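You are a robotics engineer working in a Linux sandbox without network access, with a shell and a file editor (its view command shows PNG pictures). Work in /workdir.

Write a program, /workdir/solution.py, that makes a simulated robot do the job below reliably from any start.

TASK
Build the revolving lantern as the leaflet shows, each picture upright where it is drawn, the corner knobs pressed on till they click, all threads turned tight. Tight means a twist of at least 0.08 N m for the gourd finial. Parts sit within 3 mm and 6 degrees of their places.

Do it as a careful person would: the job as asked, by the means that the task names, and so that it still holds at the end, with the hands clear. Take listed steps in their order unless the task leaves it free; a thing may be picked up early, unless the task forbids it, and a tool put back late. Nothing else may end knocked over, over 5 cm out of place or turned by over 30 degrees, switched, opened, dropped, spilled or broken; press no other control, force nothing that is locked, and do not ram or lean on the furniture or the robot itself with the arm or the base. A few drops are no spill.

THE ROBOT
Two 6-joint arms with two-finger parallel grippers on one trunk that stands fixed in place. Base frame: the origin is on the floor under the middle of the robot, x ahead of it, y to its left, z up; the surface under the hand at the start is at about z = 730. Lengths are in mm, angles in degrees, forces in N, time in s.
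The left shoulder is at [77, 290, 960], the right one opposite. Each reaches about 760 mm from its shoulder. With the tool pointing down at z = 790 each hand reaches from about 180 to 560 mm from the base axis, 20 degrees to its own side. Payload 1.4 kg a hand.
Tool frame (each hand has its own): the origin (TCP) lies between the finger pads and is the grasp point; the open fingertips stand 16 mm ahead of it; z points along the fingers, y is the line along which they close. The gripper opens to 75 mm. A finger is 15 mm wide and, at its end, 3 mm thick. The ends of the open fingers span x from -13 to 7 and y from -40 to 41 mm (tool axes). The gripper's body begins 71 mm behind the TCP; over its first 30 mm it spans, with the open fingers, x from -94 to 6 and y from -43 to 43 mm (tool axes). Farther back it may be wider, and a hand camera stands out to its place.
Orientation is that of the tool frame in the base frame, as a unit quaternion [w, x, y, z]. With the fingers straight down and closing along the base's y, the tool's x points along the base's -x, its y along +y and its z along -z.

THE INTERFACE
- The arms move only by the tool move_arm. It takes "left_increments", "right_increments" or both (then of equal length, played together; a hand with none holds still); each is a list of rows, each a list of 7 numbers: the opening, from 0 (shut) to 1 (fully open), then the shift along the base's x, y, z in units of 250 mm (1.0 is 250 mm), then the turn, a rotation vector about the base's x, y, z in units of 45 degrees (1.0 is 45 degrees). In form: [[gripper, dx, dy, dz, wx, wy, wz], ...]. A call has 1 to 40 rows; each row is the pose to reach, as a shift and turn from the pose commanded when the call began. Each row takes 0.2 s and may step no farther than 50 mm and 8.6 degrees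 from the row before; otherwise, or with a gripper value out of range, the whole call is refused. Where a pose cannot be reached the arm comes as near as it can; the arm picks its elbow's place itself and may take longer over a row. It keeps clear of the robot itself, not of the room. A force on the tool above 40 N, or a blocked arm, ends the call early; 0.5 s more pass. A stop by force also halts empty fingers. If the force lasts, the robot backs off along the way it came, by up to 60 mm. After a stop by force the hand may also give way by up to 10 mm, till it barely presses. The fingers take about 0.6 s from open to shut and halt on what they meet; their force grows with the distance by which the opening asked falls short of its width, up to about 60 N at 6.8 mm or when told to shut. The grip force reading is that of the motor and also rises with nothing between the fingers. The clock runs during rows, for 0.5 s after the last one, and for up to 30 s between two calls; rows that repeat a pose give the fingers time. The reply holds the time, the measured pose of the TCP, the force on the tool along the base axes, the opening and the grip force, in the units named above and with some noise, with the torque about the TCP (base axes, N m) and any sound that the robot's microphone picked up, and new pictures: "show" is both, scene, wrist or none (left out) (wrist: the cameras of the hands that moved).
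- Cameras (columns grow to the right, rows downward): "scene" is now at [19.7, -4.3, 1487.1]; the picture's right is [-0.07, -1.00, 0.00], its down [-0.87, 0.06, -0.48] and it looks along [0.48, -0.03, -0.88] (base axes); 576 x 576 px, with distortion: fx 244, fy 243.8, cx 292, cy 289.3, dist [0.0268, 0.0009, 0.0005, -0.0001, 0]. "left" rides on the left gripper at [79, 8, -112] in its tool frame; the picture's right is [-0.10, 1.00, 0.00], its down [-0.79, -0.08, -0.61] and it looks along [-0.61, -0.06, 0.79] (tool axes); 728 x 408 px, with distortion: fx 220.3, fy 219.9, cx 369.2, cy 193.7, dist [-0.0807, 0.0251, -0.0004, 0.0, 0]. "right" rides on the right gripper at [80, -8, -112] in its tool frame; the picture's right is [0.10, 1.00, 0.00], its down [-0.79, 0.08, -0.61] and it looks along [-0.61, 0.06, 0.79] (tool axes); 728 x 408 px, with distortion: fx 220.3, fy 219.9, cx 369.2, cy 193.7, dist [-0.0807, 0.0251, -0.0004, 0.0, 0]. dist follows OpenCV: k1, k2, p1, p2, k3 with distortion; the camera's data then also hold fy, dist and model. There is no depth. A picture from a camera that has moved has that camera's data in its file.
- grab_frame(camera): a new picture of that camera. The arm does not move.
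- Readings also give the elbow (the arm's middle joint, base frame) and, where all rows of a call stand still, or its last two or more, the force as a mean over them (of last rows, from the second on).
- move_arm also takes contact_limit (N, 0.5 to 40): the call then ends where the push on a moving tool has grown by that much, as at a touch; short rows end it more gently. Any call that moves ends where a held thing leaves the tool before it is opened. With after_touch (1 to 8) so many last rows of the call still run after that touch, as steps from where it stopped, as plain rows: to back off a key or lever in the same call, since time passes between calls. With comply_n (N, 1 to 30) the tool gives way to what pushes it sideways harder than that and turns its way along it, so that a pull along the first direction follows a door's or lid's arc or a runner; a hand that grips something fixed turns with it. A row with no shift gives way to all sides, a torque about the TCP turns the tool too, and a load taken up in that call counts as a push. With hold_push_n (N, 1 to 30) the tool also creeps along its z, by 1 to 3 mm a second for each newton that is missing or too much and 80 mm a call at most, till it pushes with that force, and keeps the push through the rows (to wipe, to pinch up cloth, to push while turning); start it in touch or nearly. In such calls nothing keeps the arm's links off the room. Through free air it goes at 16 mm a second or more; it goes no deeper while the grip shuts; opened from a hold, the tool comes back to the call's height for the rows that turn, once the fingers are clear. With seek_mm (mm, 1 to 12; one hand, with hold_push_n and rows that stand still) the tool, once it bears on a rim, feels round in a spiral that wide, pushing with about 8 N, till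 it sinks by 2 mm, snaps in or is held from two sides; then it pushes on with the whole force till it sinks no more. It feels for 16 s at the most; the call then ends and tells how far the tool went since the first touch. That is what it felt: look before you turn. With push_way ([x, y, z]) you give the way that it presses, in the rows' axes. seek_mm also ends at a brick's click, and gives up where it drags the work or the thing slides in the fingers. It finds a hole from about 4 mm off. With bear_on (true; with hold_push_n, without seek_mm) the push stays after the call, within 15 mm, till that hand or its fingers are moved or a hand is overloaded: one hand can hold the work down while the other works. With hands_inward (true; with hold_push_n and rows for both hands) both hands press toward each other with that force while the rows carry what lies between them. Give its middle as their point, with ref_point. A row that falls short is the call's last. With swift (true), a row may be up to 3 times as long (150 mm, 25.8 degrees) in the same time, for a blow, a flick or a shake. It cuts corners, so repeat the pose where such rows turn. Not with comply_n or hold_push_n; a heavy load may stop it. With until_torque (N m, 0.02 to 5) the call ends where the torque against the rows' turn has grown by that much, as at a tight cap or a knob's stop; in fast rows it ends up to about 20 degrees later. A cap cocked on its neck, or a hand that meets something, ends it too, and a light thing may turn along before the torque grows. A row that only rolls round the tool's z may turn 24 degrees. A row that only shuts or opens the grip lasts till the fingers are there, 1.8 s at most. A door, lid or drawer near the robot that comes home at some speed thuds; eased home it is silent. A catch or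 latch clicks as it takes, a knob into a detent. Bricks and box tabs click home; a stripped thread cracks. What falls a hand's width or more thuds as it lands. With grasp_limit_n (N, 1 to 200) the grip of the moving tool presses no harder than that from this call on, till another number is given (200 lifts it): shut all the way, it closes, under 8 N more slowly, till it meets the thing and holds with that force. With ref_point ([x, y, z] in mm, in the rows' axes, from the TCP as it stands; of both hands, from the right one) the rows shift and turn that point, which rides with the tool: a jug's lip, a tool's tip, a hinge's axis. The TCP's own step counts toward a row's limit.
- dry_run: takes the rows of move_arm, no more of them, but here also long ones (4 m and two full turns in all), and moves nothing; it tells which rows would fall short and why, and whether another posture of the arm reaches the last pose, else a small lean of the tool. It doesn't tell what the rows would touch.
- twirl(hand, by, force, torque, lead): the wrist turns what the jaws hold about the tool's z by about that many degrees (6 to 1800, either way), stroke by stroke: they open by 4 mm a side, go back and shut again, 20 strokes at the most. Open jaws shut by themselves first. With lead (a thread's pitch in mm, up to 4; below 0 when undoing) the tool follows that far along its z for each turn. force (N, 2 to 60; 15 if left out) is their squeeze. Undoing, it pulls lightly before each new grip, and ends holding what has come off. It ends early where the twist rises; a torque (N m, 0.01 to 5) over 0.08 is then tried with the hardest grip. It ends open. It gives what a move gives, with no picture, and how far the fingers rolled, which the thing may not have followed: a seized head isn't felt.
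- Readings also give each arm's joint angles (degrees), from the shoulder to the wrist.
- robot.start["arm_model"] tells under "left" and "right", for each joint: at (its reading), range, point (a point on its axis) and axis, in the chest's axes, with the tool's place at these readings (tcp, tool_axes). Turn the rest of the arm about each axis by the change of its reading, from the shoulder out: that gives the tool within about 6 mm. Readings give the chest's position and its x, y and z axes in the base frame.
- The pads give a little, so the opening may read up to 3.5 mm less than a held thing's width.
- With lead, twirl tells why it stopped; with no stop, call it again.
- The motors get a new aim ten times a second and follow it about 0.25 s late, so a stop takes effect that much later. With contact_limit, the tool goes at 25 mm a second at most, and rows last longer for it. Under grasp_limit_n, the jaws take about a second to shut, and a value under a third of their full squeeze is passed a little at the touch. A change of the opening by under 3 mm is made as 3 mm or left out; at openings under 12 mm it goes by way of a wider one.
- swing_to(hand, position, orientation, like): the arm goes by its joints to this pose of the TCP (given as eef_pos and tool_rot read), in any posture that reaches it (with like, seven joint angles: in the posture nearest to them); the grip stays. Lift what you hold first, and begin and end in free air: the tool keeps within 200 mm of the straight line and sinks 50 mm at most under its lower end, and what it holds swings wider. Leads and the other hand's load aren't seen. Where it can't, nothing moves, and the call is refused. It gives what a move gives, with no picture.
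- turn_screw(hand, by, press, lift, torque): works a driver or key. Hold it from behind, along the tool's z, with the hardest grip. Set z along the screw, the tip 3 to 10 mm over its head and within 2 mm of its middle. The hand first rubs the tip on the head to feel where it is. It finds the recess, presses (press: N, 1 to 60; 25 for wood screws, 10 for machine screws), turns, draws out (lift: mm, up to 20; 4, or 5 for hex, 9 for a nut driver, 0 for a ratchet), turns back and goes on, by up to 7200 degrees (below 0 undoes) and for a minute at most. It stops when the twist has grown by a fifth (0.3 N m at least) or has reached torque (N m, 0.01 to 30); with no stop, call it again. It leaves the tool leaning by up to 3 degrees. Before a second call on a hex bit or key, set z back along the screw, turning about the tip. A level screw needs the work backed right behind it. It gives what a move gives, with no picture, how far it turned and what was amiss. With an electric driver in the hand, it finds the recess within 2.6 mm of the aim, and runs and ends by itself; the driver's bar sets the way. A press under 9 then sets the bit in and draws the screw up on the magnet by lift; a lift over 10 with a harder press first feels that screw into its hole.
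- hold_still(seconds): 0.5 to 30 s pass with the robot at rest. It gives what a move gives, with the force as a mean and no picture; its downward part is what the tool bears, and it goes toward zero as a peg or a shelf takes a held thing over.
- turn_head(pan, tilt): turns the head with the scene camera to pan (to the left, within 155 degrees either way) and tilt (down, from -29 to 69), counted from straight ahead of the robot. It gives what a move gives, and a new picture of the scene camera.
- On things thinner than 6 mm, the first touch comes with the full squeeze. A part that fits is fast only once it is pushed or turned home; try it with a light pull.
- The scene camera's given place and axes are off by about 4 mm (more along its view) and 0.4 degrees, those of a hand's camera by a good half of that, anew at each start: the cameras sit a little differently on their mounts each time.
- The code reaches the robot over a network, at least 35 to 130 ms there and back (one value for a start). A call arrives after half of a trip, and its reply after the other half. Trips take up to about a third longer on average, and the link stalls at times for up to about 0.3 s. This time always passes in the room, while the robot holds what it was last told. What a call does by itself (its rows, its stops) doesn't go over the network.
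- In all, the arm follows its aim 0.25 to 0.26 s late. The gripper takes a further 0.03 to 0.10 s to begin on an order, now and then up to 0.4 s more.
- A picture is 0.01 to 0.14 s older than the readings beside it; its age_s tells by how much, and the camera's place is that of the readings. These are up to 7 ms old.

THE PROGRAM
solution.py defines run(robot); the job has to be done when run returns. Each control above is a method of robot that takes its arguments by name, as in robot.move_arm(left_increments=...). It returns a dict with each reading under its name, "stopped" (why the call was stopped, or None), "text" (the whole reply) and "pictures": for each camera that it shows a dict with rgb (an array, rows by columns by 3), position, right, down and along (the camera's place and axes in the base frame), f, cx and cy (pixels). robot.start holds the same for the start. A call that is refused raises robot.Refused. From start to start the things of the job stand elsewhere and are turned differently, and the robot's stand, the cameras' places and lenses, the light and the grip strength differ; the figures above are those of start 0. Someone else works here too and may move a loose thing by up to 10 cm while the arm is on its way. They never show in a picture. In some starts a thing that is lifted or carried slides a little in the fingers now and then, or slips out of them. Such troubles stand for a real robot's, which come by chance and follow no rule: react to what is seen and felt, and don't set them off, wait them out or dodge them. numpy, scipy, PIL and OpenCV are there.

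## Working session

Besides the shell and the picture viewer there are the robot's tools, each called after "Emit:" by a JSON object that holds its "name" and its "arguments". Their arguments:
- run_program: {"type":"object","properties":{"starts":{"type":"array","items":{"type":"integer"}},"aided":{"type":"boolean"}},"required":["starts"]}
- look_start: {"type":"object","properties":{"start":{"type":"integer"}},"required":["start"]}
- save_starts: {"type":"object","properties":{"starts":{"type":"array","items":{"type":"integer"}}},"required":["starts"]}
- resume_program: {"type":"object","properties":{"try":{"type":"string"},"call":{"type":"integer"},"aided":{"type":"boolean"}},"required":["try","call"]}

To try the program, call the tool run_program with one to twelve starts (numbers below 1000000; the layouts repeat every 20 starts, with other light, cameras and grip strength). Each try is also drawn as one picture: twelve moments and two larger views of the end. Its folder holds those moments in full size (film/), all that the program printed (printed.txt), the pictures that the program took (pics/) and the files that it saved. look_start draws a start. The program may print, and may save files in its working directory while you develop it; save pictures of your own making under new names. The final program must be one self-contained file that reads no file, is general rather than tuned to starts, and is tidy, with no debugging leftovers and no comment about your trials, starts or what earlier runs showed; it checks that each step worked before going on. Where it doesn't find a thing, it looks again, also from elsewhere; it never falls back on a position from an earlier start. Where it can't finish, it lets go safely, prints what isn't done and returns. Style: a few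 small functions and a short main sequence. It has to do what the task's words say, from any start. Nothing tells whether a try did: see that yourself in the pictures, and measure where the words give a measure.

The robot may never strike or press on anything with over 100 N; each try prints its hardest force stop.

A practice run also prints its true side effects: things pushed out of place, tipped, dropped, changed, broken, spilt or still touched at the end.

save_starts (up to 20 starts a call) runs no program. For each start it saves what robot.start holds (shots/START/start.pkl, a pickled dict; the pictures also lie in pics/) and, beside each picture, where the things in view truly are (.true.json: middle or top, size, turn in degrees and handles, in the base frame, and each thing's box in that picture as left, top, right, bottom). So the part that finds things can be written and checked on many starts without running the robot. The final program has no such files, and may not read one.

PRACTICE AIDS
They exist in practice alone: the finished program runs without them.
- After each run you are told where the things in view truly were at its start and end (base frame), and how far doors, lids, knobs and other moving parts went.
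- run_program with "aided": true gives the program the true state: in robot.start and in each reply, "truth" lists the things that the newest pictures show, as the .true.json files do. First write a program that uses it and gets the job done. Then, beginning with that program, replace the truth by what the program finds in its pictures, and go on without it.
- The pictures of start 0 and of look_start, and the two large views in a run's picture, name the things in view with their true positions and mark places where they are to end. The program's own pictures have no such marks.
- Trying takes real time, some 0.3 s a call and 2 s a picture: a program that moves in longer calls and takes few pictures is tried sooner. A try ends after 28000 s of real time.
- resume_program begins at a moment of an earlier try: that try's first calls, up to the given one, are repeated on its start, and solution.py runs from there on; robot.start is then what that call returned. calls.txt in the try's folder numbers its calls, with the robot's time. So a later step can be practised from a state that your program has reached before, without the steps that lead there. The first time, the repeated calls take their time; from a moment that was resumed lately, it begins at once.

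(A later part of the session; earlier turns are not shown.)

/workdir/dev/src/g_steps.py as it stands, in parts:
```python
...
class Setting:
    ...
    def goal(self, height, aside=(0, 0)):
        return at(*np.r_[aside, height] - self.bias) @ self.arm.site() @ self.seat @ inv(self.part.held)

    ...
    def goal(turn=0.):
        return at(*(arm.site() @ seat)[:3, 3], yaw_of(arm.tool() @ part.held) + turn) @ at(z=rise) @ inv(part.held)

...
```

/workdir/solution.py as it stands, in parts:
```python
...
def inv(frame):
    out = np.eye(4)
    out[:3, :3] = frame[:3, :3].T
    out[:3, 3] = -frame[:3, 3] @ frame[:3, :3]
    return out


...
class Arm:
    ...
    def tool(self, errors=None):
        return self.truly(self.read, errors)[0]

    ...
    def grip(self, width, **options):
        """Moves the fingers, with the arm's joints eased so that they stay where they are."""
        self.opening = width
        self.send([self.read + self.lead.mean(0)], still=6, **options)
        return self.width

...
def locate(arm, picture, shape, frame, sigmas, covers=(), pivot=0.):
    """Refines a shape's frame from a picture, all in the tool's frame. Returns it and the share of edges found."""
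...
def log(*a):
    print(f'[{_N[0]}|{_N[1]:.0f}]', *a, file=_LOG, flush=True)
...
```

```bash
cd /workdir/dev; cat src/e_hand.py src/f_bench.py
```

```text
# ---------------------------------------------------------------- kinds of parts, and how to grip them

@dataclasses.dataclass(eq=False)
class Kind:
    """How a kind of part is handled; heights are in its own frame."""
    name: str
    shape: Shape
    tint: object                # what shows at its middle
    period: float               # it is gripped and set alike after this turn about z
    pinch: float                # height of the grip
    width: float                # what the jaws then hold
    opening: float
    squeeze: float
    pitches: tuple              # how far the fingers may lean from the vertical, the best first
    depth: float                # how far it goes down into its seat
    lean: float = .3            # how crooked it may stand
    holder: Shape = Shape([])
    shifts: tuple = ((0, 0),)   # places of the grip, ahead and up, the best first
    aside: float = 0.           # how far from its side it is looked at
    front: Shape = None         # what the camera sees of it in the hand, if not all
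    skirt: float = 0.           # how far it reaches down past the part of it that enters
    proud: float = 0.           # how far it stays above its seat until it is pressed or turned home
    threaded: bool = False      # whether it catches at the first touch of its seat
    cants: tuple = (0,)         # how far the fingers may lean sideways to reach it
    relief: float = 1.          # how far a picture may correct its height
    spin: float = 0.            # how far it may turn about z in the fingers
    posts: int = 3              # from how many places the other hand tries to see it over its seat
    traced: bool = False        # whether its edges help to find the lantern afterwards

    def afar(self):
        """How it looks from afar on its tray."""
        return DRUM_AFAR if self.shape is DRUM else self.shape + self.holder


def panel(picture, tint):
    return Kind(picture + ' panel', PANELS[tint], tint, 180, 113, 3, 28, 30, (37, 44, 30, 50, 57, 23), 126, 3., RACK,
                ((0, 0), (12, 0), (-20, 0)), aside=60, front=STILE, cants=(0, 7, -7, 14, -14), traced=True)


# In the order in which they are told apart best.
KINDS = {kind.name: kind for kind in (
    Kind('roof', ROOF, red, 90, 17, 16.5, 36, 50, (0, 15, 30, 40), 22, spin=6, traced=True),
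    panel('moon', blue), panel('star', red), panel('lotus', green),
    Kind('post', POST, yellow, 90, 108, 18, 40, 40, (20, 30, 10, 0, 40), 12, 1., POST_HOLDER, ((0, 0), (0, 15)), traced=True),
    panel('carp', gold),
    Kind('wheel', WHEEL, gold, 15, 16, 14, 32, 20, (0, 15, 30), 12, shifts=((-1, 0),)),
    Kind('drum', DRUM, yellow, 15, 61, 14, 32, 20, (0, 15, 30, 45), 23, shifts=((-1.5, 0),), skirt=53),
    Kind('spindle', SPINDLE, yellow, 15, 78, 12, 36, 30, (20, 10, 30, 0, 40, -10), 12, 1., SPINDLE_HOLDER),
    Kind('candle', CANDLE, pale, 15, 23, 38, 58, 22, (0, 15, -15, 30, -25), 12, posts=1),
    Kind('finial', FINIAL, gold, 15, 13, 24.5, 44, 20, (0, 10, -10), 8, shifts=((-2, 0),), proud=6, threaded=True,
         relief=2.5, posts=5),
    Kind('knob', KNOB, gold, 15, 12, 18, 38, 40, (0, 10, 20, 30, 40, -10), 14, proud=2.5, relief=1.6))}


@dataclasses.dataclass(eq=False)
class Part:
    kind: Kind
    frame: np.ndarray           # where it stands, or stood before it was taken
    arm: Arm = None             # the arm that is to take it
    taken: np.ndarray = None    # its frame in the tool's as it was gripped
    held: np.ndarray = None     # the same now, while it is in the hand
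    twists: tuple = ()          # the torques with which it was turned so far

    @property
    def free(self):
        """Whether it is neither in the hand nor caught on the lantern."""
        return self.held is None and not self.arm.caught


@dataclasses.dataclass
class Plan:
    """A way to move a part: its frame and its seat as turned for the grip, and the tool's poses in the part's frame."""
    effort: float
    frame: np.ndarray
    seat: np.ndarray
    look: np.ndarray
    pick: np.ndarray
    grip: np.ndarray


def aim(point, yaw, pitch=0., back=0., cant=0.):
    """The tool's pose with the fingertips' pinch on a point or back from it, pitched towards yaw and canted sideways."""
    return at(*point, yaw) @ pose(turn=(cant, 0, 0)) @ pose(turn=(0, -pitch, 0)) @ DOWN @ at(z=-back) @ at(*-np.array(PINCH))


def effort(arm, goals, cloud, width, strict):
    """How awkward it is for the arm to take these poses in turn."""
    total, angles = 0, None
    for goal in goals:
        angles, miss = arm.solve(goal, angles)
        room = np.minimum(angles - arm.limits[:, 0], arm.limits[:, 1] - angles)
        total += strict * miss + (np.maximum(10 - room, 0) ** 2).sum() / 10 + abs(angles[5]) / 60
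        total += max(angles[2] - 134, 0) ** 2 / 4 + max(55 - angles[2], 0) ** 2 / 30
        if miss > 15:
            return total + 1000
        total += max(12 - arm.gap(angles, cloud, width), 0) ** 2
    return total


def masked(arm, tool, shape, frame):
    """Whether the robot's stand hides much of a shape from the hand's camera."""
    back = inv(tool @ arm.lens())
    return hidden(carry(back @ frame, shape.cloud[::4]), [(STAND, back)]).mean() > .3


def picks(arm, kind, frame, point, pitch, cloud):
    """The effort, the pose to look from and the pose to grip in, for more and more canted grips until one is easy."""
    for cant in kind.cants:
        pick = aim(point, 0, pitch, cant=cant)
        take = effort(arm, [frame @ pick, at(z=25) @ frame @ pick], cloud, kind.opening, 15)
        for side in {kind.aside, -kind.aside} if take < 1000 else ():
            look = pick @ at(0, side, -70)
            blind = 200 * masked(arm, frame @ look, kind.shape, frame) + 15 * masked(arm, frame @ pick, kind.shape, frame)
            yield take + 3 * abs(cant) + blind + effort(arm, [frame @ look], cloud, kind.opening, 3) / 2, look, pick
        if take < 30:
            return


def plans(arm, part, seat, cloud):
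    """Ways to grip a part and to set it into a seat of the lantern, the easiest first."""
    kind, found, yaws = part.kind, [], np.arange(0, 360, max(part.kind.period, 30))
    rises = kind.depth + kind.skirt + 30, max(20 - kind.pinch, 0)
    for (rank, pitch), (place, (along, up)) in itertools.product(enumerate(kind.pitches), enumerate(kind.shifts)):
        if len(found) > 8 and min(plan.effort for plan in found) < 3 * (rank + place):
            continue
        point = along, 0, kind.pinch + up
        grip = aim(point, 0, pitch)
        sets = [effort(arm, [arm.site() @ seat @ at(z=rise, yaw=yaw) @ grip for rise in rises], cloud, kind.width + 12, 80)
                for yaw in yaws]
        for frame in (part.frame @ at(yaw=yaw) for yaw in yaws if min(sets) < 1000):
            for cost, look, pick in sorted(picks(arm, kind, frame, point, pitch, cloud), key=lambda entry: entry[0])[:1]:
                found.append(Plan(cost + min(sets) + 3 * (rank + place), frame, seat @ at(yaw=yaws[np.argmin(sets)]), look, pick, grip))
    return sorted(found, key=lambda plan: plan.effort)


def locate(arm, picture, shape, frame, sigmas, covers=(), pivot=0.):
    """Refines a shape's frame from a picture, all in the tool's frame. Returns it and the share of edges found."""
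    back = inv(arm.lens())

    def moved(x):
        return frame @ at(z=pivot) @ pose(x[:3], x[3:]) @ at(z=-pivot)

    covers = seen_from(back, [*covers, *hand(arm.width)])
    x, _, share = find(picture, shape, lambda x: back @ moved(x), np.diag(np.square(sigmas)), covers)
    log('locate', round(share, 2), x)
    return moved(x), share


# ---------------------------------------------------------------- the bench: what stands where

PARK = np.array([-40, 5, 85, 80, 90, -20.])
HANDY, FACING = (350, -55), -7
# Where the idle hand may stand to watch the lantern: ahead of it, to the hand's own side, above the deck, yaw and pitch.
LOOKOUTS = [(x, y, z, yaw, pitch) for x, yaw in ((-40, 5), (30, 5), (90, 45))
            for y, z, pitch in itertools.product((145, 190, 240), (120, 165, 215), (15, 35))]
# From where a hand looks over its tray: ahead of its middle, outward from it, and the yaw.
TRAY_VIEWS = ((-110, -40, 0), (-10, -40, 0), (0, -30, 80), (-60, -60, 45))


def grid(z, spacing=5.):
    """Points over the part of the table that the arms reach."""
    x, y = np.meshgrid(np.arange(150, 720, spacing), np.arange(-720, 560, spacing), indexing='ij')
    return np.stack([x, y, np.full(x.shape, z)], -1)


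def tray_spots(picture, margin):
    """Places on the trays, which are the bluest wide things on the table, and within a margin round them."""
    points = grid(TRAY)
    pixels = picture.pixels(carry(inv(picture.eye), points))
    rgb = cv2.blur(picture.colours(pixels), (3, 3)) + 10
    hues, lit = np.diff(np.log(rgb)), (rgb.sum(-1) > .55 * np.median(rgb.sum(-1))) & (look_up(picture.free, pixels) > .5)
    bluest = lit & (hues.sum(-1) > np.percentile(hues.sum(-1)[lit], 85))
    tray = cv2.medianBlur((lit & (norm(hues - np.median(hues[bluest], 0)) < .045)).astype('u1'), 3)
    near = cv2.dilate(tray, np.ones((17, 17)))
    for column, row, columns, rows, _ in cv2.connectedComponentsWithStats(near)[2][1:]:
        near[row:row + rows, column:column + columns] = 1
    points[near == 0, 2] = TABLE
    return points[5 * cv2.distanceTransform(1 - near, cv2.DIST_L2, 5) <= margin]


def candidates(pictures, spots, kind, count):
    """Merits and frames of the places where parts of a kind may stand. What one picture suggests has to hold up in the others."""
    guesses, period = [], 120 if kind.afar is DRUM_AFAR else kind.period
    for picture in pictures:
        for _, frame in hunt(picture, kind.afar, kind.tint, period, spots, count + 2):
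            if all(norm((frame - guess)[:2, 3]) > 6 or abs(wrap(yaw_of(inv(guess) @ frame), period)) > 10 for guess in guesses):
                guesses.append(frame)
    found = [confirm(pictures, kind.afar, guess) for guess in guesses]
    log('identify', kind.name, np.array(sorted((m for m, f in found if m > .2 and all(norm((f - g)[:2, 3]) > 25 or n <= m for n, g in found)), reverse=True)[:count + 2]))
    for picture in pictures:
        picture.levels.clear()
    return [(merit, frame) for merit, frame in found if merit > .2]


def identify(pictures, spots, names, misses):
    """The parts with these names, the large ones first. Places where a close look missed a part count for less."""
    def rank(entry):
        return .25 * sum(norm((entry[1] - miss)[:2, 3]) < 15 for miss in misses) - entry[0]

    parts = []
    for kind in (kind for kind in KINDS.values() if kind.name in names):
        count, frames = names.count(kind.name), []
        for _, frame in sorted(candidates(pictures, spots, kind, count), key=rank):
            if len(frames) < count and all(norm((frame - other)[:2, 3]) > 25 for other in frames):
                frames.append(frame)
        log('   chosen', *(f[:3, 3].round() for f in frames))
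        for picture, frame in itertools.product(pictures, frames):
            picture.claim(kind.afar, frame)
        parts += [Part(kind, frame) for frame in frames]
    return parts


class Bench:
    """The arms, the loose parts, and the lantern as far as it is built."""

    def __init__(self, robot):
        self.robot, self.arms = robot, [Arm(robot, side) for side in ('left', 'right')]
        self.arms[0].mate, self.arms[1].mate = self.arms[::-1]
        self.cast = colour_cast(robot.start['pictures']['scene'])
        self.loose, self.misses, self.lantern, self.lookout = None, [], BASE, None

    def things(self, arm, but=None):
        """Points on the lantern and the loose parts; before the survey, wherever parts might be."""
        if self.loose is None:
            points = grid(895., 25.).reshape(-1, 3)
            others = [points[norm(points[:, :2] - arm.site()[:2, 3]) > 190]]
        else:
            others = [carry(part.frame, part.kind.shape.cloud) for part in self.loose if part is not but and part.held is None]
        return np.vstack([carry(arm.site(), self.lantern.cloud), *others])

    def swing(self, arm, angles):
        arm.swing(angles, np.vstack([self.things(arm), arm.mate.cloud(arm.mate.read)]))

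    def nearest(self, point):
        return min(self.arms, key=lambda arm: norm(arm.pivots[0, :2] - point[:2]))

    def park(self, but=None):
        for arm in self.arms[::-1] if self.lookout is self.arms[1] else self.arms:
            if arm is not but and np.abs(arm.read - PARK).max() > 10:
                self.swing(arm, PARK)
        self.lookout = None

    def doubt(self, arm, angles, tools):
        """How unsure it stays where the arm's load is at these poses, if the other arm looks on from these angles."""
        other, (shape, held), total = arm.mate, arm.load[0], 0
        back = inv(other.truly(angles)[0] @ other.lens())
        fingers, lantern = seen_from(inv(other.lens()), hand(12)), back @ other.site()
        for tool, weight in zip(tools, (1, .4)):
            tool = lantern @ inv(arm.site()) @ tool
            covers = fingers + seen_from(tool, arm.bodies()[:-1])
            depth = unit((tool @ held - tool @ arm.lens())[:3, 3])
            total += weight / (worth(other.camera, shape, tool @ held, depth, covers + [(self.lantern, lantern)]) + .5)
        return total + 2 / (worth(other.camera, self.lantern, lantern, lantern[:3, 2], covers) + .5)

    def post_lookout(self, arm, tools, skip):
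        """Brings the other hand to where it best sees the arm's load, clear of the arm at these poses."""
        other, options = arm.mate, []
        side, cloud = np.sign(other.pivots[0, 1]), np.vstack([self.things(other), *map(arm.cloud, arm.series(tools))])
        for x, y, z, yaw, pitch in LOOKOUTS:
            angles, miss = other.solve(aim(other.site()[:3, 3] + (x, side * y, z), -side * yaw, pitch))
            if miss < 25 and other.gap(angles, cloud, 12) > 38:
                there = np.abs(other.read - angles).max() < 5
                options.append((self.doubt(arm, angles, tools[1:]) * (.7 if there else 1), there, angles))
        options.sort(key=lambda option: option[0])
        for doubt, there, angles in options[skip:] + options[:skip]:
            if there or other.reaches([angles]):
                if not there:
                    other.opening = 12
                    self.swing(other, angles)
                log('lookout', round(doubt, 2), len(options), there, other.tool()[:3, 3] - other.site()[:3, 3])
                self.lookout = other
                return
        self.park(arm)

    def relay(self, arm):
        """The arm's tool in the frame of the lookout's tool, by way of the lantern that both have seen."""
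        return inv(self.lookout.tool()) @ self.lookout.site() @ inv(arm.site()) @ arm.tool()

    def overview(self):
        self.park()
        return Picture(self.robot.grab_frame(camera='scene')['pictures']['scene'], self.cast)

    def peer(self, arm, goal, opening=OPENING):
        """A picture by the hand at goal, or None if it cannot get there."""
        angles, miss = arm.solve(goal)
        self.park(arm)
        if miss < 60 and arm.gap(angles, self.things(arm), OPENING, arm.load) > 20 and arm.reaches([angles]):
            arm.opening = arm.opening if arm.load else opening
            self.swing(arm, angles)
            return arm.photo()
        log('no view', goal[:3, 3], round(miss))

    def view(self, arm, turn=0., pitch=25., back=80., cant=0., drift=1.):
        """Looks at the lantern, turned from the arm's own side. Tells whether it was seen."""
        top = arm.site()[:3, 3] + (0, 0, self.lantern.cloud[:, 2].max())
        picture = self.peer(arm, aim(top, arm.heading(top) + turn, pitch, back, cant))
        return picture is not None and arm.sight(picture, self.lantern, arm.load, drift)

    def learn(self, arm, views):
        """Learns the arm's errors from views of the base."""
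        if sum(self.view(arm, *view, drift=0.) for view in views) < 2:
            raise Trouble(f'the {arm.side} hand does not see the base')

    def find_base(self):
        """Finds the bare base in the head's picture, which it returns."""
        picture = self.overview()
        for part in self.loose or ():
            picture.claim(part.kind.shape, part.frame)

        def redness(frame):
            colours = picture.colours(picture.pixels(carry(inv(picture.eye) @ frame, PLATE)))
            return (colours @ (1, -2, 1)).sum() / colours.sum()

        found = hunt(picture, BASE_AFAR, red, 180, grid(DECK).reshape(-1, 3), 1)
        if not found:
            raise Trouble('the base is not to be seen')
        frame = min((found[0][1] @ at(yaw=yaw) for yaw in (0, 180)), key=redness)
        log('base', round(found[0][0], 2), frame[:2, 3], yaw_of(frame), redness(frame), redness(frame @ at(yaw=180)))
        for arm in self.arms:
            arm.expect(frame, 6, 3)
        return picture

    def find_lantern(self):
        """Finds the partly built lantern, which may have been shifted, first by the head and then by a free hand."""
        picture, arm = self.overview(), min(self.arms, key=lambda arm: len(arm.load))
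        before, shifts = arm.site(), np.array(list(itertools.product(range(-120, 121, 3), repeat=2)))
        frames = poses(np.pad(shifts[norm(shifts).argsort()], ((0, 0), (0, 4)))) @ before
        scores = search(picture, self.lantern, inv(picture.eye) @ frames, reach=1.5)
        log('lantern', scores.max(), scores[0], frames[scores.argmax()][:2, 3])
        for frame, turn in itertools.product((frames[scores.argmax()], before), (0, 30)):
            arm.expect(frame, 6, 3)
            if self.view(arm, turn, 20):
                arm.mate.expect(arm.site(), 3, 1)
                return
        arm.expect(before, 6, 3)
        raise Lost('the lantern is not to be found')

    def survey(self, names, attempt=0):
        """Looks from the head and from both hands, each over its own tray, where the parts with these names stand.

        Later attempts look from other places, and over more of the table.
        """
        pictures, site, shift = [self.overview()], self.arms[1].site(), (0, 0, 25, -25)[attempt % 4]
        pictures[0].claim(self.lantern.moved(site) + STAND, at())
        spots = tray_spots(pictures[0], 0)
        for arm in self.arms:
            side = np.sign(arm.pivots[0, 1])
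            own = spots[side * (spots[:, 1] - site[1, 3]) > 0]
            for x, y, yaw in TRAY_VIEWS if len(own) else ():
                middle = np.percentile(own, (3, 97), axis=0).mean(0)
                picture = self.peer(arm, aim(middle + (x + shift, side * (y - shift), 215), side * yaw), 12)
                if picture:
                    picture.eye = arm.eye()
                    for shape, frame in (self.lantern, arm.site()), (STAND, at()), *seen_from(arm.tool(), hand(12)):
                        picture.claim(shape, frame)
                    pictures.append(picture)
        self.loose = identify(pictures, tray_spots(pictures[0], 110) if attempt > 1 else spots, names, self.misses)
```

```bash
cd /workdir/dev; cat src/g_steps.py
```

```text
# ---------------------------------------------------------------- taking and setting a part

FIRM = np.array([1, .6, 1, .3, 1, .3])


def spot(bench, arm, part, shape, shift, turn, least):
    """Looks at a part that stands before the open hand, and notes where it is."""
    kind, picture, back = part.kind, arm.photo(), inv(arm.tool())
    covers = [(STAND, back)] + [(other.kind.shape, back @ other.frame) for other in bench.loose
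                                if other is not part and norm(other.frame[:3, 3] - part.frame[:3, 3]) < 160]
    sigmas = *shift, kind.relief, kind.lean, kind.lean if kind.period < 180 else .2, turn if kind.period > 15 else .01
    seen, share = locate(arm, picture, shape, back @ part.frame, sigmas, covers)
    if share < least:
        bench.misses.append(part.frame)
        raise Trouble(f'the {kind.name} is not where it was')
    part.frame = arm.tool() @ seen


def approach(bench, arm, part, seat, skip):
    """Brings the open hand before the part and looks at it closely. Returns the plan for it."""
    kind = part.kind
    for shift, turn in ((9, 20 if kind.period == 90 and kind.holder.solids else 4), (4, 4), (4, 4)):
        usable = (plan for plan in plans(arm, part, seat, bench.things(arm, part))[:12]
                  if arm.reaches(arm.series([plan.frame @ plan.look, plan.frame @ plan.pick]))
                  and arm.reaches(arm.series([arm.site() @ plan.seat @ at(z=rise) @ plan.grip for rise in (kind.depth + 30, 0)])))
        choice = list(itertools.islice(usable, skip + 1))
        if not choice:
            raise Trouble(f'the {kind.name} is out of reach')
        plan, arm.opening = choice[-1], kind.opening
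        log('plan', round(plan.effort), 'pitch', round(np.degrees(np.arccos(-plan.grip[2, 2]))), plan.grip[:3, 3], 'yaws', round(yaw_of(plan.frame)), round(yaw_of(plan.seat)), arm.solve(plan.frame @ plan.pick)[0], 'cant', round(norm(turn_of(inv(plan.grip) @ plan.pick))))
        bench.swing(arm, arm.solve(plan.frame @ plan.look)[0])
        part.frame = plan.frame
        spot(bench, arm, part, kind.shape + kind.holder, (shift, shift), turn, .36 if kind.holder.solids else .45)
        change = inv(plan.frame) @ part.frame
        if norm(change[:3, 3]) < 12 and (kind.period == 15 or abs(yaw_of(change)) < 6):
            return plan
    raise Trouble(f'the {kind.name} does not stand still')


def holds(arm, kind, slack=0.):
    return max(kind.width - 2.9, 1.2) < arm.width < kind.width + 1.5 + slack


def regard(bench, arm, part, near=True):
    """Looks at the part in the hand, which may have slid, and if near, at the lantern, also by the lookout.

    Tells whether the part was seen from two sides.
    """
    kind, picture, other, back = part.kind, arm.photo(), bench.lookout, inv(arm.lens())
    loose = np.array([2, 0, 5, 0, 5, kind.spin])
    if not holds(arm, kind):
        raise Trouble(f'the {kind.name} is not in the hand as it should be')

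    def slid(errors):
        return back @ part.taken @ at(z=kind.pinch) @ pose(*errors[SLIP].reshape(2, 3)) @ at(z=-kind.pinch)

    def note():
        part.held = arm.lens() @ slid(arm.errors)
        arm.load = [(kind.shape, part.held)]

    arm.forget(SLIP, 0, FIRM)
    covers = seen_from(back, hand(arm.width)) + seen_from(inv(arm.eye()), [(bench.lantern, arm.site()), (STAND, at())])
    if arm.learn(picture, kind.front or kind.shape, slid, covers, SLIP, 0 * FIRM, loose) or not arm.load:
        note()
    found, twice = near and arm.sight(picture, bench.lantern, arm.load, drift=.7), False
    if near and other:
        picture = other.photo()
        if other.sight(picture, bench.lantern, seen_from(bench.relay(arm), arm.bodies()), drift=.7):
            lantern = inv(other.eye()) @ other.site()
            covers = seen_from(inv(other.lens()), hand(other.width) + seen_from(bench.relay(arm), arm.bodies()[:-1]))
            found = True
            twice = arm.learn(picture, kind.shape, lambda errors: lantern @ inv(arm.site(errors)) @ arm.eye(errors) @ slid(errors),
                              covers + [(bench.lantern, lantern)], SLIP, FIRM * (1, 0, 1, 0, .7, 0), .7 * loose)
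    if twice:
        note()
        part.taken = part.held
    if near and not found:
        raise Lost('the lantern is not where it was')
    return twice


def take(bench, arm, part, plan):
    """Looks at the part once more from just above, grips it and lifts it off its place."""
    kind, grip = part.kind, plan.grip
    arm.settle(part.frame @ plan.pick @ at(z=-np.clip(kind.shape.cloud[:, 2].max() - kind.pinch + 10, 14, 36)), 5)
    shape, shift, least = (kind.front, (.5, 2), .15) if kind.front else (kind.shape + kind.holder, (3.5, 3.5), .35)
    if not masked(arm, arm.tool(), shape, part.frame):
        spot(bench, arm, part, shape, shift, 1, least)
    goal = part.frame @ plan.pick
    arm.settle(goal)
    width = arm.grip(0, grasp_limit_n=kind.squeeze)
    log('gripped', kind.name, width, arm.reply[arm.side + '_gripper_force'], (inv(goal) @ arm.tool())[:3, 3])
    if not holds(arm, kind, norm(turn_of(inv(grip) @ plan.pick)) / 2):
        raise Trouble(f'the fingers missed the {kind.name}')
    held = inv(arm.tool()) @ part.frame
    if kind.period > 15:
        held = at(*PINCH) @ pose(turn=turn_of(inv(held @ grip)) * (1, 0, 1)) @ at(*-np.array(PINCH)) @ held
    part.held = part.taken = at(y=-carry(held, carry(grip, PINCH))[1]) @ held
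    arm.move(at(z=25) @ goal, 6)
    regard(bench, arm, part, near=False)


class Setting:
    """The way of a held part into its seat. Heights and offsets are the part's, from where it is to end."""

    def __init__(self, bench, part, seat):
        self.bench, self.arm, self.part, self.kind, self.seat = bench, part.arm, part, part.kind, seat
        self.tip, self.bias, self.rests = (0, 0, part.kind.skirt), np.zeros(3), 0

    def goal(self, height, aside=(0, 0)):
        return at(*np.r_[aside, height] - self.bias) @ self.arm.site() @ self.seat @ inv(self.part.held)

    def place(self):
        return carry(self.arm.tool() @ self.part.held, self.tip) + self.bias - carry(self.arm.site() @ self.seat, self.tip)

    def look(self):
        return regard(self.bench, self.arm, self.part)

    def lower(self, height, aside, afresh, free=False):
        """Goes down to a height, afresh from above or on from where it is. Returns by how much the part missed that."""
        if afresh:
            self.arm.stoop(self.goal(height, aside), carry(self.part.held, self.tip), free=free)
        else:
            self.arm.move(self.goal(height, aside), 6, free=False)
        log('lower', np.r_[aside, height], 'lag', self.place() - (*aside, height), turn_of(self.arm.tool() @ self.part.held @ inv(self.arm.site() @ self.seat)), self.arm.reply[self.arm.side + '_ft_force'])
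        return self.place() - (*aside, height)

    def hover(self):
        """Lines the part up just over its seat. Tells whether it was seen there from two sides."""
        for _ in range(3):
            lag, twice = self.lower(self.kind.depth + 7, (0, 0), True, True), self.look()
            log('hover', twice, self.place())
            if norm(lag) < 3 and norm(self.place()[:2]) < 4:
                break
        return twice

    def arrive(self, skip):
        """Brings the part over its seat, and the other hand to a place from where it sees the part."""
        stops = [self.goal(height) for height in (self.kind.depth + self.kind.skirt + 30, self.kind.depth + 7, 0)]
        self.bench.post_lookout(self.arm, stops, skip)
        self.bench.swing(self.arm, self.arm.solve(stops[0])[0])
        self.look()
        log('over', self.place())
        if self.kind.skirt:
            self.arm.move(self.goal(self.kind.depth + 30), 8)
        for more in range(1, self.kind.posts):
            if self.hover():
                return
            self.bench.post_lookout(self.arm, stops, skip + more)
        self.hover()

    def descend(self, top, aside, afresh):
        """Lowers the part from a height in stages, and stops as soon as it rests on something."""
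        arm, kind = self.arm, self.kind
        for stage, height in enumerate(np.unique(np.maximum(top - np.array([6, 13, 999]), kind.proud - 3))[::-1]):
            arm.caught |= kind.threaded
            if self.lower(height, aside, afresh and not stage)[2] > 3.2:
                break
            if stage and height > 50:
                self.look()
                log('entered', self.place())
                if norm(self.place()[:2]) > 3.5:
                    break
        if kind.front and 4.5 < self.place()[2] < 40:
            self.weave()

    def weave(self):
        """Sways a panel on the last of its way, so that an edge that runs beside its groove slips into it."""
        across = (self.arm.site() @ self.seat)[:2, 1]
        heights = np.r_[np.linspace(self.place()[2], 35, 6), np.linspace(35, -3, 31)]
        goals = [self.goal(height, 3 * np.sin(step * np.pi / 4) * across) for step, height in enumerate(heights)]
        self.arm.follow(self.arm.series(goals, self.arm.read), free=False)
        log('weave', self.place())

    def correct(self, twice):
        """A part that rests on the rim tells its true height, which one camera alone judges poorly."""
        sight = carry(self.arm.tool() @ self.part.held, self.tip) - self.arm.eye()[:3, 3]
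        self.rests += 1
        miss = np.clip(self.kind.depth - self.place()[2], -3, 3)
        self.bias = (self.bias + sight / sight[2] * miss / min(self.rests, 2)) * (not twice)


def insert(bench, arm, part, seat, skip):
    """Sets the held part into its seat, as far as it goes without force.

    It is lowered only a little past the rim at first. If it rests there, it is lifted, looked at and aimed afresh.
    """
    kind, setting, top, onward = part.kind, Setting(bench, part, seat), part.kind.depth, False
    setting.arrive(skip)
    for turn in range(14):
        aside = carry(at(yaw=137.5 * turn), (.6 * np.sqrt(max(turn - 1, 0)), 0, 0))[:2] * (top == kind.depth and not arm.caught)
        setting.descend(top, aside, not (onward or arm.caught))
        twice, place = setting.look(), setting.place()
        log('END', twice, place, turn_of(arm.tool() @ part.held @ inv(arm.site() @ seat)))
        off, height = norm(place[:2]), place[2]
        if height < kind.proud + 5 and off < (2.5 if kind.threaded else 5) or arm.caught and turn > 2:
            return
        log('STUCK')
        onward = not onward and off < 2 and height < kind.depth + .3
        top = height - 5 if onward or height < kind.depth - 25 and off < 4 and turn % 3 < 2 else kind.depth
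        if top == kind.depth and not arm.caught:
            if height < kind.depth - 5:
                arm.move(setting.goal(kind.depth + 7), 6)
            else:
                setting.correct(twice)
            setting.hover()
    raise Trouble(f'the {kind.name} does not go into its seat')


def withdraw(arm, opening, rise=60.):
    """Opens the fingers and draws them off upward."""
    arm.load = []
    arm.grip(max(opening, arm.opening))
    if arm.tool()[2, 3] < 980:
        arm.move(at(z=rise) @ arm.tool(), 8)


def let_go(arm, part):
    arm.follow([arm.read], free=False)
    withdraw(arm, part.kind.width + 12, 30)
    part.held = None


def put_back(bench, arm, part):
    """Returns the held part to the place it came from."""
    goal = part.frame @ inv(part.held)
    bench.swing(arm, arm.solve(at(z=30) @ goal)[0])
    arm.stoop(at(z=-2) @ goal, part.held[:3, 3], free=False)
    let_go(arm, part)


def press_home(bench, arm, part, seat):
    """Presses the held knob down, harder each time, until it clicks."""
    if arm.caught:
        return
    arm.grip(0, grasp_limit_n=60)
    for force in (11, 15, 19, 23, 27, 31):
        with contextlib.suppress(Trouble):
            arm.press(part.held[:3, 3], (force - 5, force - 2, force))
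        log('press', force, (inv(arm.site() @ seat) @ arm.tool() @ part.held)[:3, 3], arm.reply[arm.side + '_ft_force'])
        if arm.caught:
            break
    arm.press(part.held[:3, 3], (force * .5, 0))
    if not arm.caught:
        raise Trouble('the knob did not click')


def screw_home(bench, arm, part, seat):
    """Turns the finial down, stroke by stroke, until the twist stays well over what is asked."""
    kind, rise, square = part.kind, part.kind.proud, inv(aim((-2, 0, part.kind.pinch), 0))

    def roll():
        return wrap(yaw_of(arm.tool() @ DOWN) - arm.heading(arm.site()[:3, 3]))

    def goal(turn=0.):
        return at(*(arm.site() @ seat)[:3, 3], yaw_of(arm.tool() @ part.held) + turn) @ at(z=rise) @ inv(part.held)

    def swivel(turn, force=0.):
        path = arm.series([goal(share) for share in np.linspace(0, turn, int(abs(turn) / 6) + 2)[1:]], arm.read)
        arm.follow([arm.loaded(angles, force) for angles in path], free=not force, still=2)

    def stiff(twists, margin):
        return sum(twist > np.median(part.twists) + margin for twist in twists) if len(part.twists) > 9 else 0

    def stroke():
        for _ in range(12):
            if roll() < -80:
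                break
            swivel(max(-15 if stiff(part.twists[-2:], .07) else -60, -92 - roll()), 3 if len(part.twists) > 2 else 5)
            part.twists += (arm.reply[arm.side + '_ft_torque'][2],)
            log('twist', round(roll()), part.twists[-1], arm.width, (inv(arm.site() @ seat) @ arm.tool() @ part.held)[:3, 3], arm.reply[arm.side + '_ft_force'])
            if stiff(part.twists[-5:], .095) >= 3 and (rise < 3 or len(part.twists) > 40):
                return True

    def look(shift):
        picture = arm.photo()
        expected = inv(arm.tool()) @ goal() @ part.held
        arm.sight(picture, bench.lantern, [(kind.shape, expected)], drift=shift)
        seen, share = locate(arm, picture, kind.shape, inv(arm.tool()) @ goal() @ part.held, (.4, .4, 1.5, .1, .1, .01))
        log('finial', (inv(arm.site() @ seat) @ arm.tool() @ seen)[2, 3].round(1), seen[:3, 3] - part.held[:3, 3])
        return np.clip((inv(arm.site() @ seat) @ arm.tool() @ seen)[2, 3], 0, kind.proud), seen

    bench.park(arm)
    gripped = part.held is not None
    for _ in range(20):
        if gripped and stroke():
            return
        part.held = square
        if gripped:
            arm.follow([arm.read], free=False)
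            arm.grip(kind.width + 14)
            swivel(90 - roll())
        else:
            bench.swing(arm, arm.solve(at(z=45) @ goal(90 - roll()))[0])
            rise, seen = look(4)
            arm.settle(goal())
        rise, seen = look(2)
        if norm((seen - square)[:2, 3]) > 1.5 or abs((seen - square)[2, 3]) > 3:
            arm.stoop(goal(), PINCH, rise=16)
        gripped = abs(arm.grip(0, grasp_limit_n=22) - kind.width) < 3
        if not gripped:
            arm.caught = arm.width > 9
            raise Trouble('the fingers missed the finial on its stud')
    raise Trouble('the finial does not get tight')


def seated(bench, arm, part, seat):
    """Looks with both hands whether the part that was let go stands in its seat."""
    misses, shape = [], part.kind.shape
    arm.move(arm.tool() @ at(z=-50))
    for viewer in filter(None, (bench.lookout, arm)):
        picture = viewer.photo()
        covers = [] if viewer is arm else seen_from(bench.relay(arm), arm.bodies())
        viewer.sight(picture, bench.lantern, covers + [(shape, inv(viewer.tool()) @ viewer.site() @ seat)], drift=1)
        site = inv(viewer.tool()) @ viewer.site()
        seen, share = locate(viewer, picture, shape, site @ seat, (1, 1, 3, 1, 1, 1), covers + [(bench.lantern, site)])
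        miss = inv(site @ seat) @ seen
        log('inspect', viewer.side, part.kind.name, round(share, 2), miss[:3, 3], turn_of(miss))
        if share > .45:
            misses.append(max(miss[2, 3], norm(turn_of(miss)[:2])))
    return bool(misses) and np.mean(misses) < 4.5


def release(bench, arm, part, seat):
    """Lets the part go and checks it; if it has not settled in its seat, grips it again."""
    tool, held = arm.tool(), part.held
    let_go(arm, part)
    if not part.kind.proud and not seated(bench, arm, part, seat):
        arm.grip(part.kind.opening)
        arm.move(tool @ at(z=-28))
        arm.settle(tool)
        arm.grip(0, grasp_limit_n=part.kind.squeeze)
        part.held, arm.load = held, [(part.kind.shape, held)]
        raise Trouble(f'the {part.kind.name} has not settled in its seat')
```

```bash
cd /workdir/dev; cat src/h_main.py; cat devhook.py
```

```text
# ---------------------------------------------------------------- the base

FAR_VIEWS = ((0, 15, 190, 0), (45, 15, 160, 10), (-50, 15, 160, -10))
NEAR_VIEWS = ((-10, 25, 140, 0), (60, 0, 80, 10), (-75, 0, 100, -10))


def handy_site(picture, base):
    """A free place on the table where both arms reach the lantern well."""
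    picture.free[:] = 1
    picture.claim(Shape([(block(90, 90, -24, 0), None)]), base)
    points = grid(TABLE)
    pixels = picture.pixels(carry(inv(picture.eye), points))
    hues = np.diff(np.log(cv2.blur(picture.colours(pixels), (3, 3)) + 10))
    under = look_up(picture.free, pixels) < .5
    around = ~under & (norm(points[..., :2] - base[:2, 3]) < 125)
    bare = under | (norm(hues - np.median(hues[around], 0)) < .09)
    room = 5 * cv2.distanceTransform(cv2.medianBlur(bare.astype('u1'), 3), cv2.DIST_L2, 5)
    cost = norm(points[..., :2] - HANDY) + 10 * np.maximum(100 - room, 0)
    return points.reshape(-1, 3)[cost.argmin(), :2]


def shift_base(bench, arm, place):
    """Lifts the base by the bridge between its wells, takes it to a place, and turns it as far as the arm can."""
    site, options = arm.site(), []
    yaw, off = yaw_of(site), wrap(yaw_of(site) - FACING)
    for side, pitch, whole, share in itertools.product((0, 180), (0, 15, -15, 30), (-off, np.copysign(360, off) - off), (1, .7, .4, 0)):
        grip, turn = aim((0, 0, -1), side, pitch), whole * share
        stops = [at(*site[:2, 3], DECK, yaw), at(*site[:2, 3], DECK + 22, yaw)]
        stops += [at(*place, DECK + 22, yaw + step) for step in np.linspace(0, turn, 6)] + [at(*place, DECK, yaw + turn)]
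        if abs(turn) < 230:
            cost = effort(arm, [stop @ grip for stop in stops], np.zeros((1, 3)), 30, 15) + abs(pitch) / 3 + abs(turn) / 20
            options.append((cost + (share < 1) * (60 + abs(wrap(off + turn)) / 4), grip, stops))
    for cost, grip, stops in sorted(options, key=lambda option: option[0])[:8]:
        if arm.reaches(arm.series([stop @ grip for stop in stops])):
            break
    log('shift', round(cost), 'pitch', round(np.degrees(np.arccos(-grip[2, 2]))), round(yaw), '->', round(yaw_of(stops[-1])), place)
    arm.opening = 50
    bench.swing(arm, arm.solve(at(z=60) @ site @ grip)[0])
    if not arm.sight(arm.photo(), BASE, drift=1):
        raise Trouble('the base is not where it was')
    arm.settle(arm.site() @ grip @ at(z=-16), 4)
    if not arm.sight(arm.photo(), BASE, drift=1):
        raise Trouble('the base is not where it was')
    arm.settle(arm.site() @ grip)
    width = arm.grip(0, grasp_limit_n=40)
    log('base width', width)
    if abs(width - 26.5) < 2.5:
        path = []
        for before, after in zip(stops, stops[1:]):
            count = int(max(norm((after - before)[:3, 3]) / (4 if after[2, 3] != before[2, 3] else 15), abs(yaw_of(inv(before) @ after)) / 6)) + 1
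            for share in np.arange(1, count + 1) / count:
                path.append(at(*(before + (after - before) * share)[:3, 3], yaw_of(before) + yaw_of(inv(before) @ after) * share) @ grip)
        arm.follow(arm.series(path, arm.read), free=False)
        log('carried', arm.width, (inv(stops[-1]) @ arm.tool() @ inv(grip))[:3, 3], arm.reply[arm.side + '_ft_force'])
        arm.expect(arm.tool() @ inv(grip), 3, 3)
    withdraw(arm, 48, 80)
    if not arm.sight(arm.photo(), BASE):
        raise Trouble('the base is not where it was put')


def set_base(bench):
    """Puts the base where both arms reach it, its plate to the far side, and lets both learn their errors on it.

    On its way the base may rest on a tray's rim, so what the arm learns meanwhile is not kept.
    """
    left, right = bench.arms
    for pan in (-5, 5, -15, -5):
        try:
            place = handy_site(bench.find_base(), right.site())
            bench.learn(right, FAR_VIEWS)
            for _ in range(4):
                if norm(right.site()[:2, 3] - place) > 20 or abs(yaw_of(right.site()) - FACING) > 6:
                    with right.unlearning():
                        shift_base(bench, right, place)
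            bench.learn(right, NEAR_VIEWS)
            left.expect(right.site(), 4, 1)
            bench.learn(left, FAR_VIEWS + NEAR_VIEWS)
            return
        except (Trouble, bench.robot.Refused) as trouble:
            log('TROUBLE', trouble)
            withdraw(right, 48)
            bench.robot.turn_head(pan=pan, tilt=60)
    raise Trouble('the base cannot be put in place')


# ---------------------------------------------------------------- the job

STEPS = [*(('candle', at(*well, -12)) for well in WELLS), ('spindle', at(z=-12)), ('drum', at(z=34)), ('wheel', at(z=98)),
         *(('post', at(x, y, -12)) for y in (-60, 60) for x in (60, -60)),
         ('moon panel', at(-60, 0, 0, 90)), ('carp panel', at(0, 60)), ('star panel', at(60, 0, 0, 90)), ('lotus panel', at(0, -60)),
         ('roof', at(z=126)), *(('knob', at(x, y, 134)) for y in (60, -60) for x in (-60, 60)), ('finial', at(z=148))]
FASTEN = {'knob': press_home, 'finial': screw_home}


def get_clear(part, seat):
    """After a hitch, lifts the hand that was at work, with the part if it still has it and that is not caught."""
    arm, kind = part.arm, part.kind
    if part.held is not None and holds(arm, kind) and not arm.caught:
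        height = (inv(arm.site() @ seat) @ arm.tool() @ part.held)[2, 3]
        arm.load = [(kind.shape, part.held)]
        arm.move(at(z=max(kind.depth + kind.skirt + 25 - height, 10)) @ arm.tool(), 8)
    else:
        part.held = None
        withdraw(arm, kind.opening)


def recover(bench, part, steps, hitch, attempt):
    """Gets clear and looks afresh where things are."""
    if part:
        get_clear(part, steps[0][1])
    if isinstance(hitch, Lost) and bench.lantern is BASE:
        if part.held is not None:
            put_back(bench, part.arm, part)
        set_base(bench)
    elif isinstance(hitch, Lost):
        bench.find_lantern()
    if not part or part.free:
        bench.survey([name for name, _ in steps], attempt)


def choose(bench, name):
    """The nearest loose part with that name, with the arm on its side."""
    part = min((part for part in bench.loose if part.kind.name == name), key=lambda part: part.frame[0, 3], default=None)
    if not part:
        raise Trouble(f'no {name} is to be seen')
    part.arm = bench.nearest(part.frame[:3, 3])
    part.arm.caught = False
    if bench.lookout is not part.arm.mate:
        bench.park(part.arm)
    return part


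def install(bench, steps):
    """Does the first of the steps, trying again after a hitch."""
    (name, seat), part, hitch = steps[0], None, None
    log('=====', name)
    for attempt in range(7):
        try:
            if hitch:
                recover(bench, part, steps, hitch, attempt)
            if not part or part.free:
                part = choose(bench, name)
                plan = approach(bench, part.arm, part, seat, attempt // 2)
                take(bench, part.arm, part, plan)
            if not part.arm.caught:
                insert(bench, part.arm, part, plan.seat, attempt // 2)
            if name in FASTEN:
                FASTEN[name](bench, part.arm, part, plan.seat)
            release(bench, part.arm, part, plan.seat)
            bench.loose.remove(part)
            bench.lantern += part.kind.shape.moved(plan.seat, part.kind.traced)
            return
        except (Trouble, bench.robot.Refused) as trouble:
            log('TROUBLE', trouble)
            hitch = trouble
    if part:
        get_clear(part, seat)
        if part.held is not None:
            put_back(bench, part.arm, part)
    raise Trouble(f'the {name} cannot be fitted ({hitch})')


def run(robot):
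    bench, steps = Bench(robot), list(STEPS)
    try:
        set_base(bench)
        bench.survey([name for name, _ in steps])
        while steps:
            install(bench, steps)
            steps.pop(0)
    except (Trouble, robot.Refused) as trouble:
        print(f'Stopped: {trouble}. Not fitted: {", ".join(name for name, _ in steps)}.')
    with contextlib.suppress(Trouble, robot.Refused):
        bench.park()


# ================= development hooks =================
import os as _os, threading as _th, pickle as _pk, traceback as _tb, time as _time
np.set_printoptions(precision=2, suppress=True, linewidth=220)
_LOG = open('log.txt', 'w')
_N = [0, 0.]
def log(*a):
    print(f'[{_N[0]}|{_N[1]:.0f}]', *a, file=_LOG, flush=True)
def _bark():
    log('WATCHDOG'); _os._exit(3)
_t = _th.Timer(WATCH, _bark); _t.daemon = True; _t.start()
_find = find; _FITS = []; _FF = open('fits.pkl', 'wb')
def _name(shape):
    return next((n for n, v in globals().items() if v is shape), None) or next((f'FINGERS[{i}]' for i in (0, 1) if FINGERS[i] is shape), shape)
def find(picture, shape, place, spread, covers=(), **k):
    out = _find(picture, shape, place, spread, covers, **k)
    f0 = place(np.zeros(len(spread))); J = np.array([np.r_[(c := inv(f0) @ place(s))[:3, 3], turn_of(c)] for s in .1 * np.eye(len(spread))]) / .1
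    nm = _name(shape)
    _FITS.append(dict(call=_N[0], eye=picture.eye, shape=nm if isinstance(nm, str) else 'LANTERN' if len(shape.solids) > 5 else 'PART', solids=[(p.corners, t and t.__name__) for p, t in shape.solids], marks=[(l, t.__name__) for l, t in shape.marks], prior=f0, post=place(out[0]), spread=J.T @ spread @ J, cov=J.T @ out[1] @ J, share=out[2],
                      covers=[(_name(c) if isinstance(_name(c), str) else [p.corners for p in c.pieces], f) for c, f in covers]))
    _pk.dump(_FITS[-1], _FF); _FF.flush()
    return out
_TRUTH = []
class _Robot:
    def __init__(s, r): s._r = r; s.start = r.start; s.Refused = r.Refused
    def __getattr__(s, n):
        f = getattr(s._r, n)
        def call(*a, **k):
            r = f(*a, **k); _N[0] += 1; _N[1] = r.get('t', _N[1])
            if r.get('truth') and r.get('pictures'): _TRUTH.append((_N[0], _N[1], r['truth'])); _pk.dump(_TRUTH, open('truth.pkl', 'wb'))
            extra = [l for l in r.get('text', '').split('\n') if l and not any(l.startswith(p) for p in ('t:', 'left_', 'right_', 'chest', 'head pan', 'left joints', 'right joints')) and n != 'grab_frame']
            if n == 'dry_run' and 'short' not in r['text']: extra = []
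            if extra: log('   TEXT', n, ' | '.join(extra)[:400])
            return r
        return call
_identify = identify
def identify(pictures, spots, names, misses):
    _pk.dump(dict(pics=[(p.rgb.round().clip(0, 255).astype('u1'), p.focal, p.middle, p.dist, p.eye, p.free > .5) for p in pictures], spots=spots, names=names, truth=_TRUTH[-len(pictures):]), open(f'view{_N[0]}.pkl', 'wb'))
    return _identify(pictures, spots, names, misses)
_install = install
def install(bench, steps):
    keep = lambda o, skip: {k: v for k, v in vars(o).items() if k not in skip}
    _pk.dump(dict(call=_N[0], left=len(steps), arms=[keep(a, ('robot', 'load', 'reply', 'mate', 'camera')) for a in bench.arms], cast=bench.cast, lookout=bench.lookout and bench.arms.index(bench.lookout), lenses=[keep(a.camera, ('rgb', 'free', 'levels')) for a in bench.arms],
                  loose=[(p.kind.name, p.frame) for p in bench.loose], first=globals().get('_FIRST'), bare=bench.lantern is BASE,
                  solids=[(p.corners, t and t.__name__) for p, t in bench.lantern.solids], marks=[(l, t.__name__) for l, t in bench.lantern.marks]), open(f'state{_N[0]}.pkl', 'wb'))
    _install(bench, steps)
def _restore(robot):
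    import base64, zlib
    st = _pk.loads(zlib.decompress(base64.b64decode(STATE))); bench = object.__new__(Bench); bench.robot, bench.cast, bench.arms, bench.misses = robot, st['cast'], [], []; _N[0] = st['call']
    for d in st['arms']:
        a = object.__new__(Arm); vars(a).update(d); a.robot, a.load, a.reply = robot, [], robot.start; bench.arms.append(a)
    bench.arms[0].mate, bench.arms[1].mate = bench.arms[::-1]
    for a, d in zip(bench.arms, st['lenses']): a.camera = object.__new__(Picture); vars(a.camera).update(d)
    bench.lookout = None if st['lookout'] is None else bench.arms[st['lookout']]; bench.loose = [Part(KINDS[n], f) for n, f in st['loose']]
    bench.lantern = BASE if st['bare'] else Shape([(Piece(c), t and globals()[t]) for c, t in st['solids']], [(l, globals()[t]) for l, t in st['marks']])
    if st['first'] and '_FIRST' in globals(): _FIRST.extend(st['first'])
    return bench, list(STEPS[-st['left']:])
_run = run
def run(robot):
    t0 = _time.time()
    try:
        _run(_Robot(robot))
    except Exception:
        log(_tb.format_exc()); print(_tb.format_exc().split(chr(10))[-2][-90:])
    log('real', _time.time() - t0, 'cpu', _time.process_time())
```

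```bash
cd /workdir/dev; cp -r src src_old9; cat ed.py; python3 - <<'E'
import re
def rep(f,a,b):
    s=open('src/'+f).read(); assert s.count(a)==1,(f,a,s.count(a)); open('src/'+f,'w').write(s.replace(a,b))
rep('f_bench.py',"for doubt, there, angles in options[skip:]","for _, there, angles in options[skip:]")
rep('f_bench.py',"log('lookout', round(doubt, 2), len(options)","log('lookout', round(_, 2), len(options)")
rep('g_steps.py',"    width = arm.grip(0, grasp_limit_n=kind.squeeze)\n    log('gripped', kind.name, width,","    arm.grip(0, grasp_limit_n=kind.squeeze)\n    log('gripped', kind.name, arm.width,")
rep('h_main.py',"for cost, grip, stops in sorted(options","for _, grip, stops in sorted(options")
rep('h_main.py',"log('shift', round(cost),","log('shift', round(_),")
rep('g_steps.py',"seen, share = locate(arm, picture, kind.shape, inv(arm.tool()) @ goal() @ part.held, (.4, .4, 1.5, .1, .1, .01))","seen, _ = locate(arm, picture, kind.shape, inv(arm.tool()) @ goal() @ part.held, (.4, .4, 1.5, .1, .1, .01))")
E
cat > final.sh <<'E'
#!/bin/bash
cd /workdir/dev; cat src/[a-h]*.py | grep -vE '^\s*log\(' > final.py; python3 -m py_compile final.py && cp final.py ../solution.py; grep -nE '(^|[^.])\blog\(' final.py; wc final.py
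E
chmod +x final.sh; ./final.sh; awk 'length>130{print FILENAME": "FNR": "length}' final.py; python3 -m pyflakes final.py 2>&1 | head; grep -n '#' final.py | head -60
```

```text
def rep(f, a, b, n=1):
    s = open('/workdir/dev/src/' + f.replace('.py', '') + '.py').read()
    assert s.count(a) >= 1 and (n == 0 or s.count(a) == n), (f, s.count(a), a)
    open('/workdir/dev/src/' + f.replace('.py', '') + '.py', 'w').write(s.replace(a, b))
def swap(f, start, end, new):
    s = open('/workdir/dev/src/' + f.replace('.py', '') + '.py').read()
    assert s.count(start) == 1, (f, start, s.count(start))
    i = s.index(start); j = s.index(end, i + 1) if end else len(s)
    open('/workdir/dev/src/' + f.replace('.py', '') + '.py', 'w').write(s[:i] + new + s[j:])
 1737 10793 86302 final.py
final.py: 486: 136
final.py: 511: 152
final.py: 533: 133
final.py: 1026: 136
final.py: 1317: 131
final.py: 1595: 136
final.py: 1617: 146
final.py: 1619: 137
final.py: 1655: 133
python3.13: No module named pyflakes
18:# ---------------------------------------------------------------- poses (4 x 4, mm and degrees)
63:# ---------------------------------------------------------------- solids
120:# ---------------------------------------------------------------- pictures
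467:# ---------------------------------------------------------------- the parts, each in its own frame with z up
519:# ---------------------------------------------------------------- the arms
530:# What an arm learns from pictures: its joints' offsets, its camera's shift and turn on the mount, the passing play of the
531:# joints, the shift of the whole arm, the lantern's place and yaw, the shift and turn of a part in the fingers, and its tilt.
894:# ---------------------------------------------------------------- kinds of parts, and how to grip them
901:    tint: object                # what shows at its middle
902:    period: float               # it is gripped and set alike after this turn about z
903:    pinch: float                # height of the grip
904:    width: float                # what the jaws then hold
907:    pitches: tuple              # how far the fingers may lean from the vertical, the best first
908:    depth: float                # how far it goes down into its seat
909:    lean: float = .3            # how crooked it may stand
911:    shifts: tuple = ((0, 0),)   # places of the grip, ahead and up, the best first
912:    aside: float = 0.           # how far from its side it is looked at
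913:    front: Shape = None         # what the camera sees of it in the hand, if not all
914:    skirt: float = 0.           # how far it reaches down past the part of it that enters
915:    proud: float = 0.           # how far it stays above its seat until it is pressed or turned home
916:    threaded: bool = False      # whether it catches at the first touch of its seat
917:    cants: tuple = (0,)         # how far the fingers may lean sideways to reach it
918:    relief: float = 1.          # how far a picture may correct its height
919:    spin: float = 0.            # how far it may turn about z in the fingers
920:    posts: int = 3              # from how many places the other hand tries to see it over its seat
921:    traced: bool = False        # whether its edges help to find the lantern afterwards
934:# In the order in which they are told apart best.
952:    frame: np.ndarray           # where it stands, or stood before it was taken
953:    arm: Arm = None             # the arm that is to take it
954:    taken: np.ndarray = None    # its frame in the tool's as it was gripped
955:    held: np.ndarray = None     # the same now, while it is in the hand
956:    twists: tuple = ()          # the torques with which it was turned so far
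1042:# ---------------------------------------------------------------- the bench: what stands where
1046:# Where the idle hand may stand to watch the lantern: ahead of it, to the hand's own side, above the deck, yaw and pitch.
1049:# From where a hand looks over its tray: ahead of its middle, outward from it, and the yaw.
1247:# ---------------------------------------------------------------- taking and setting a part
1570:# ---------------------------------------------------------------- the base
1651:# ---------------------------------------------------------------- the job
```

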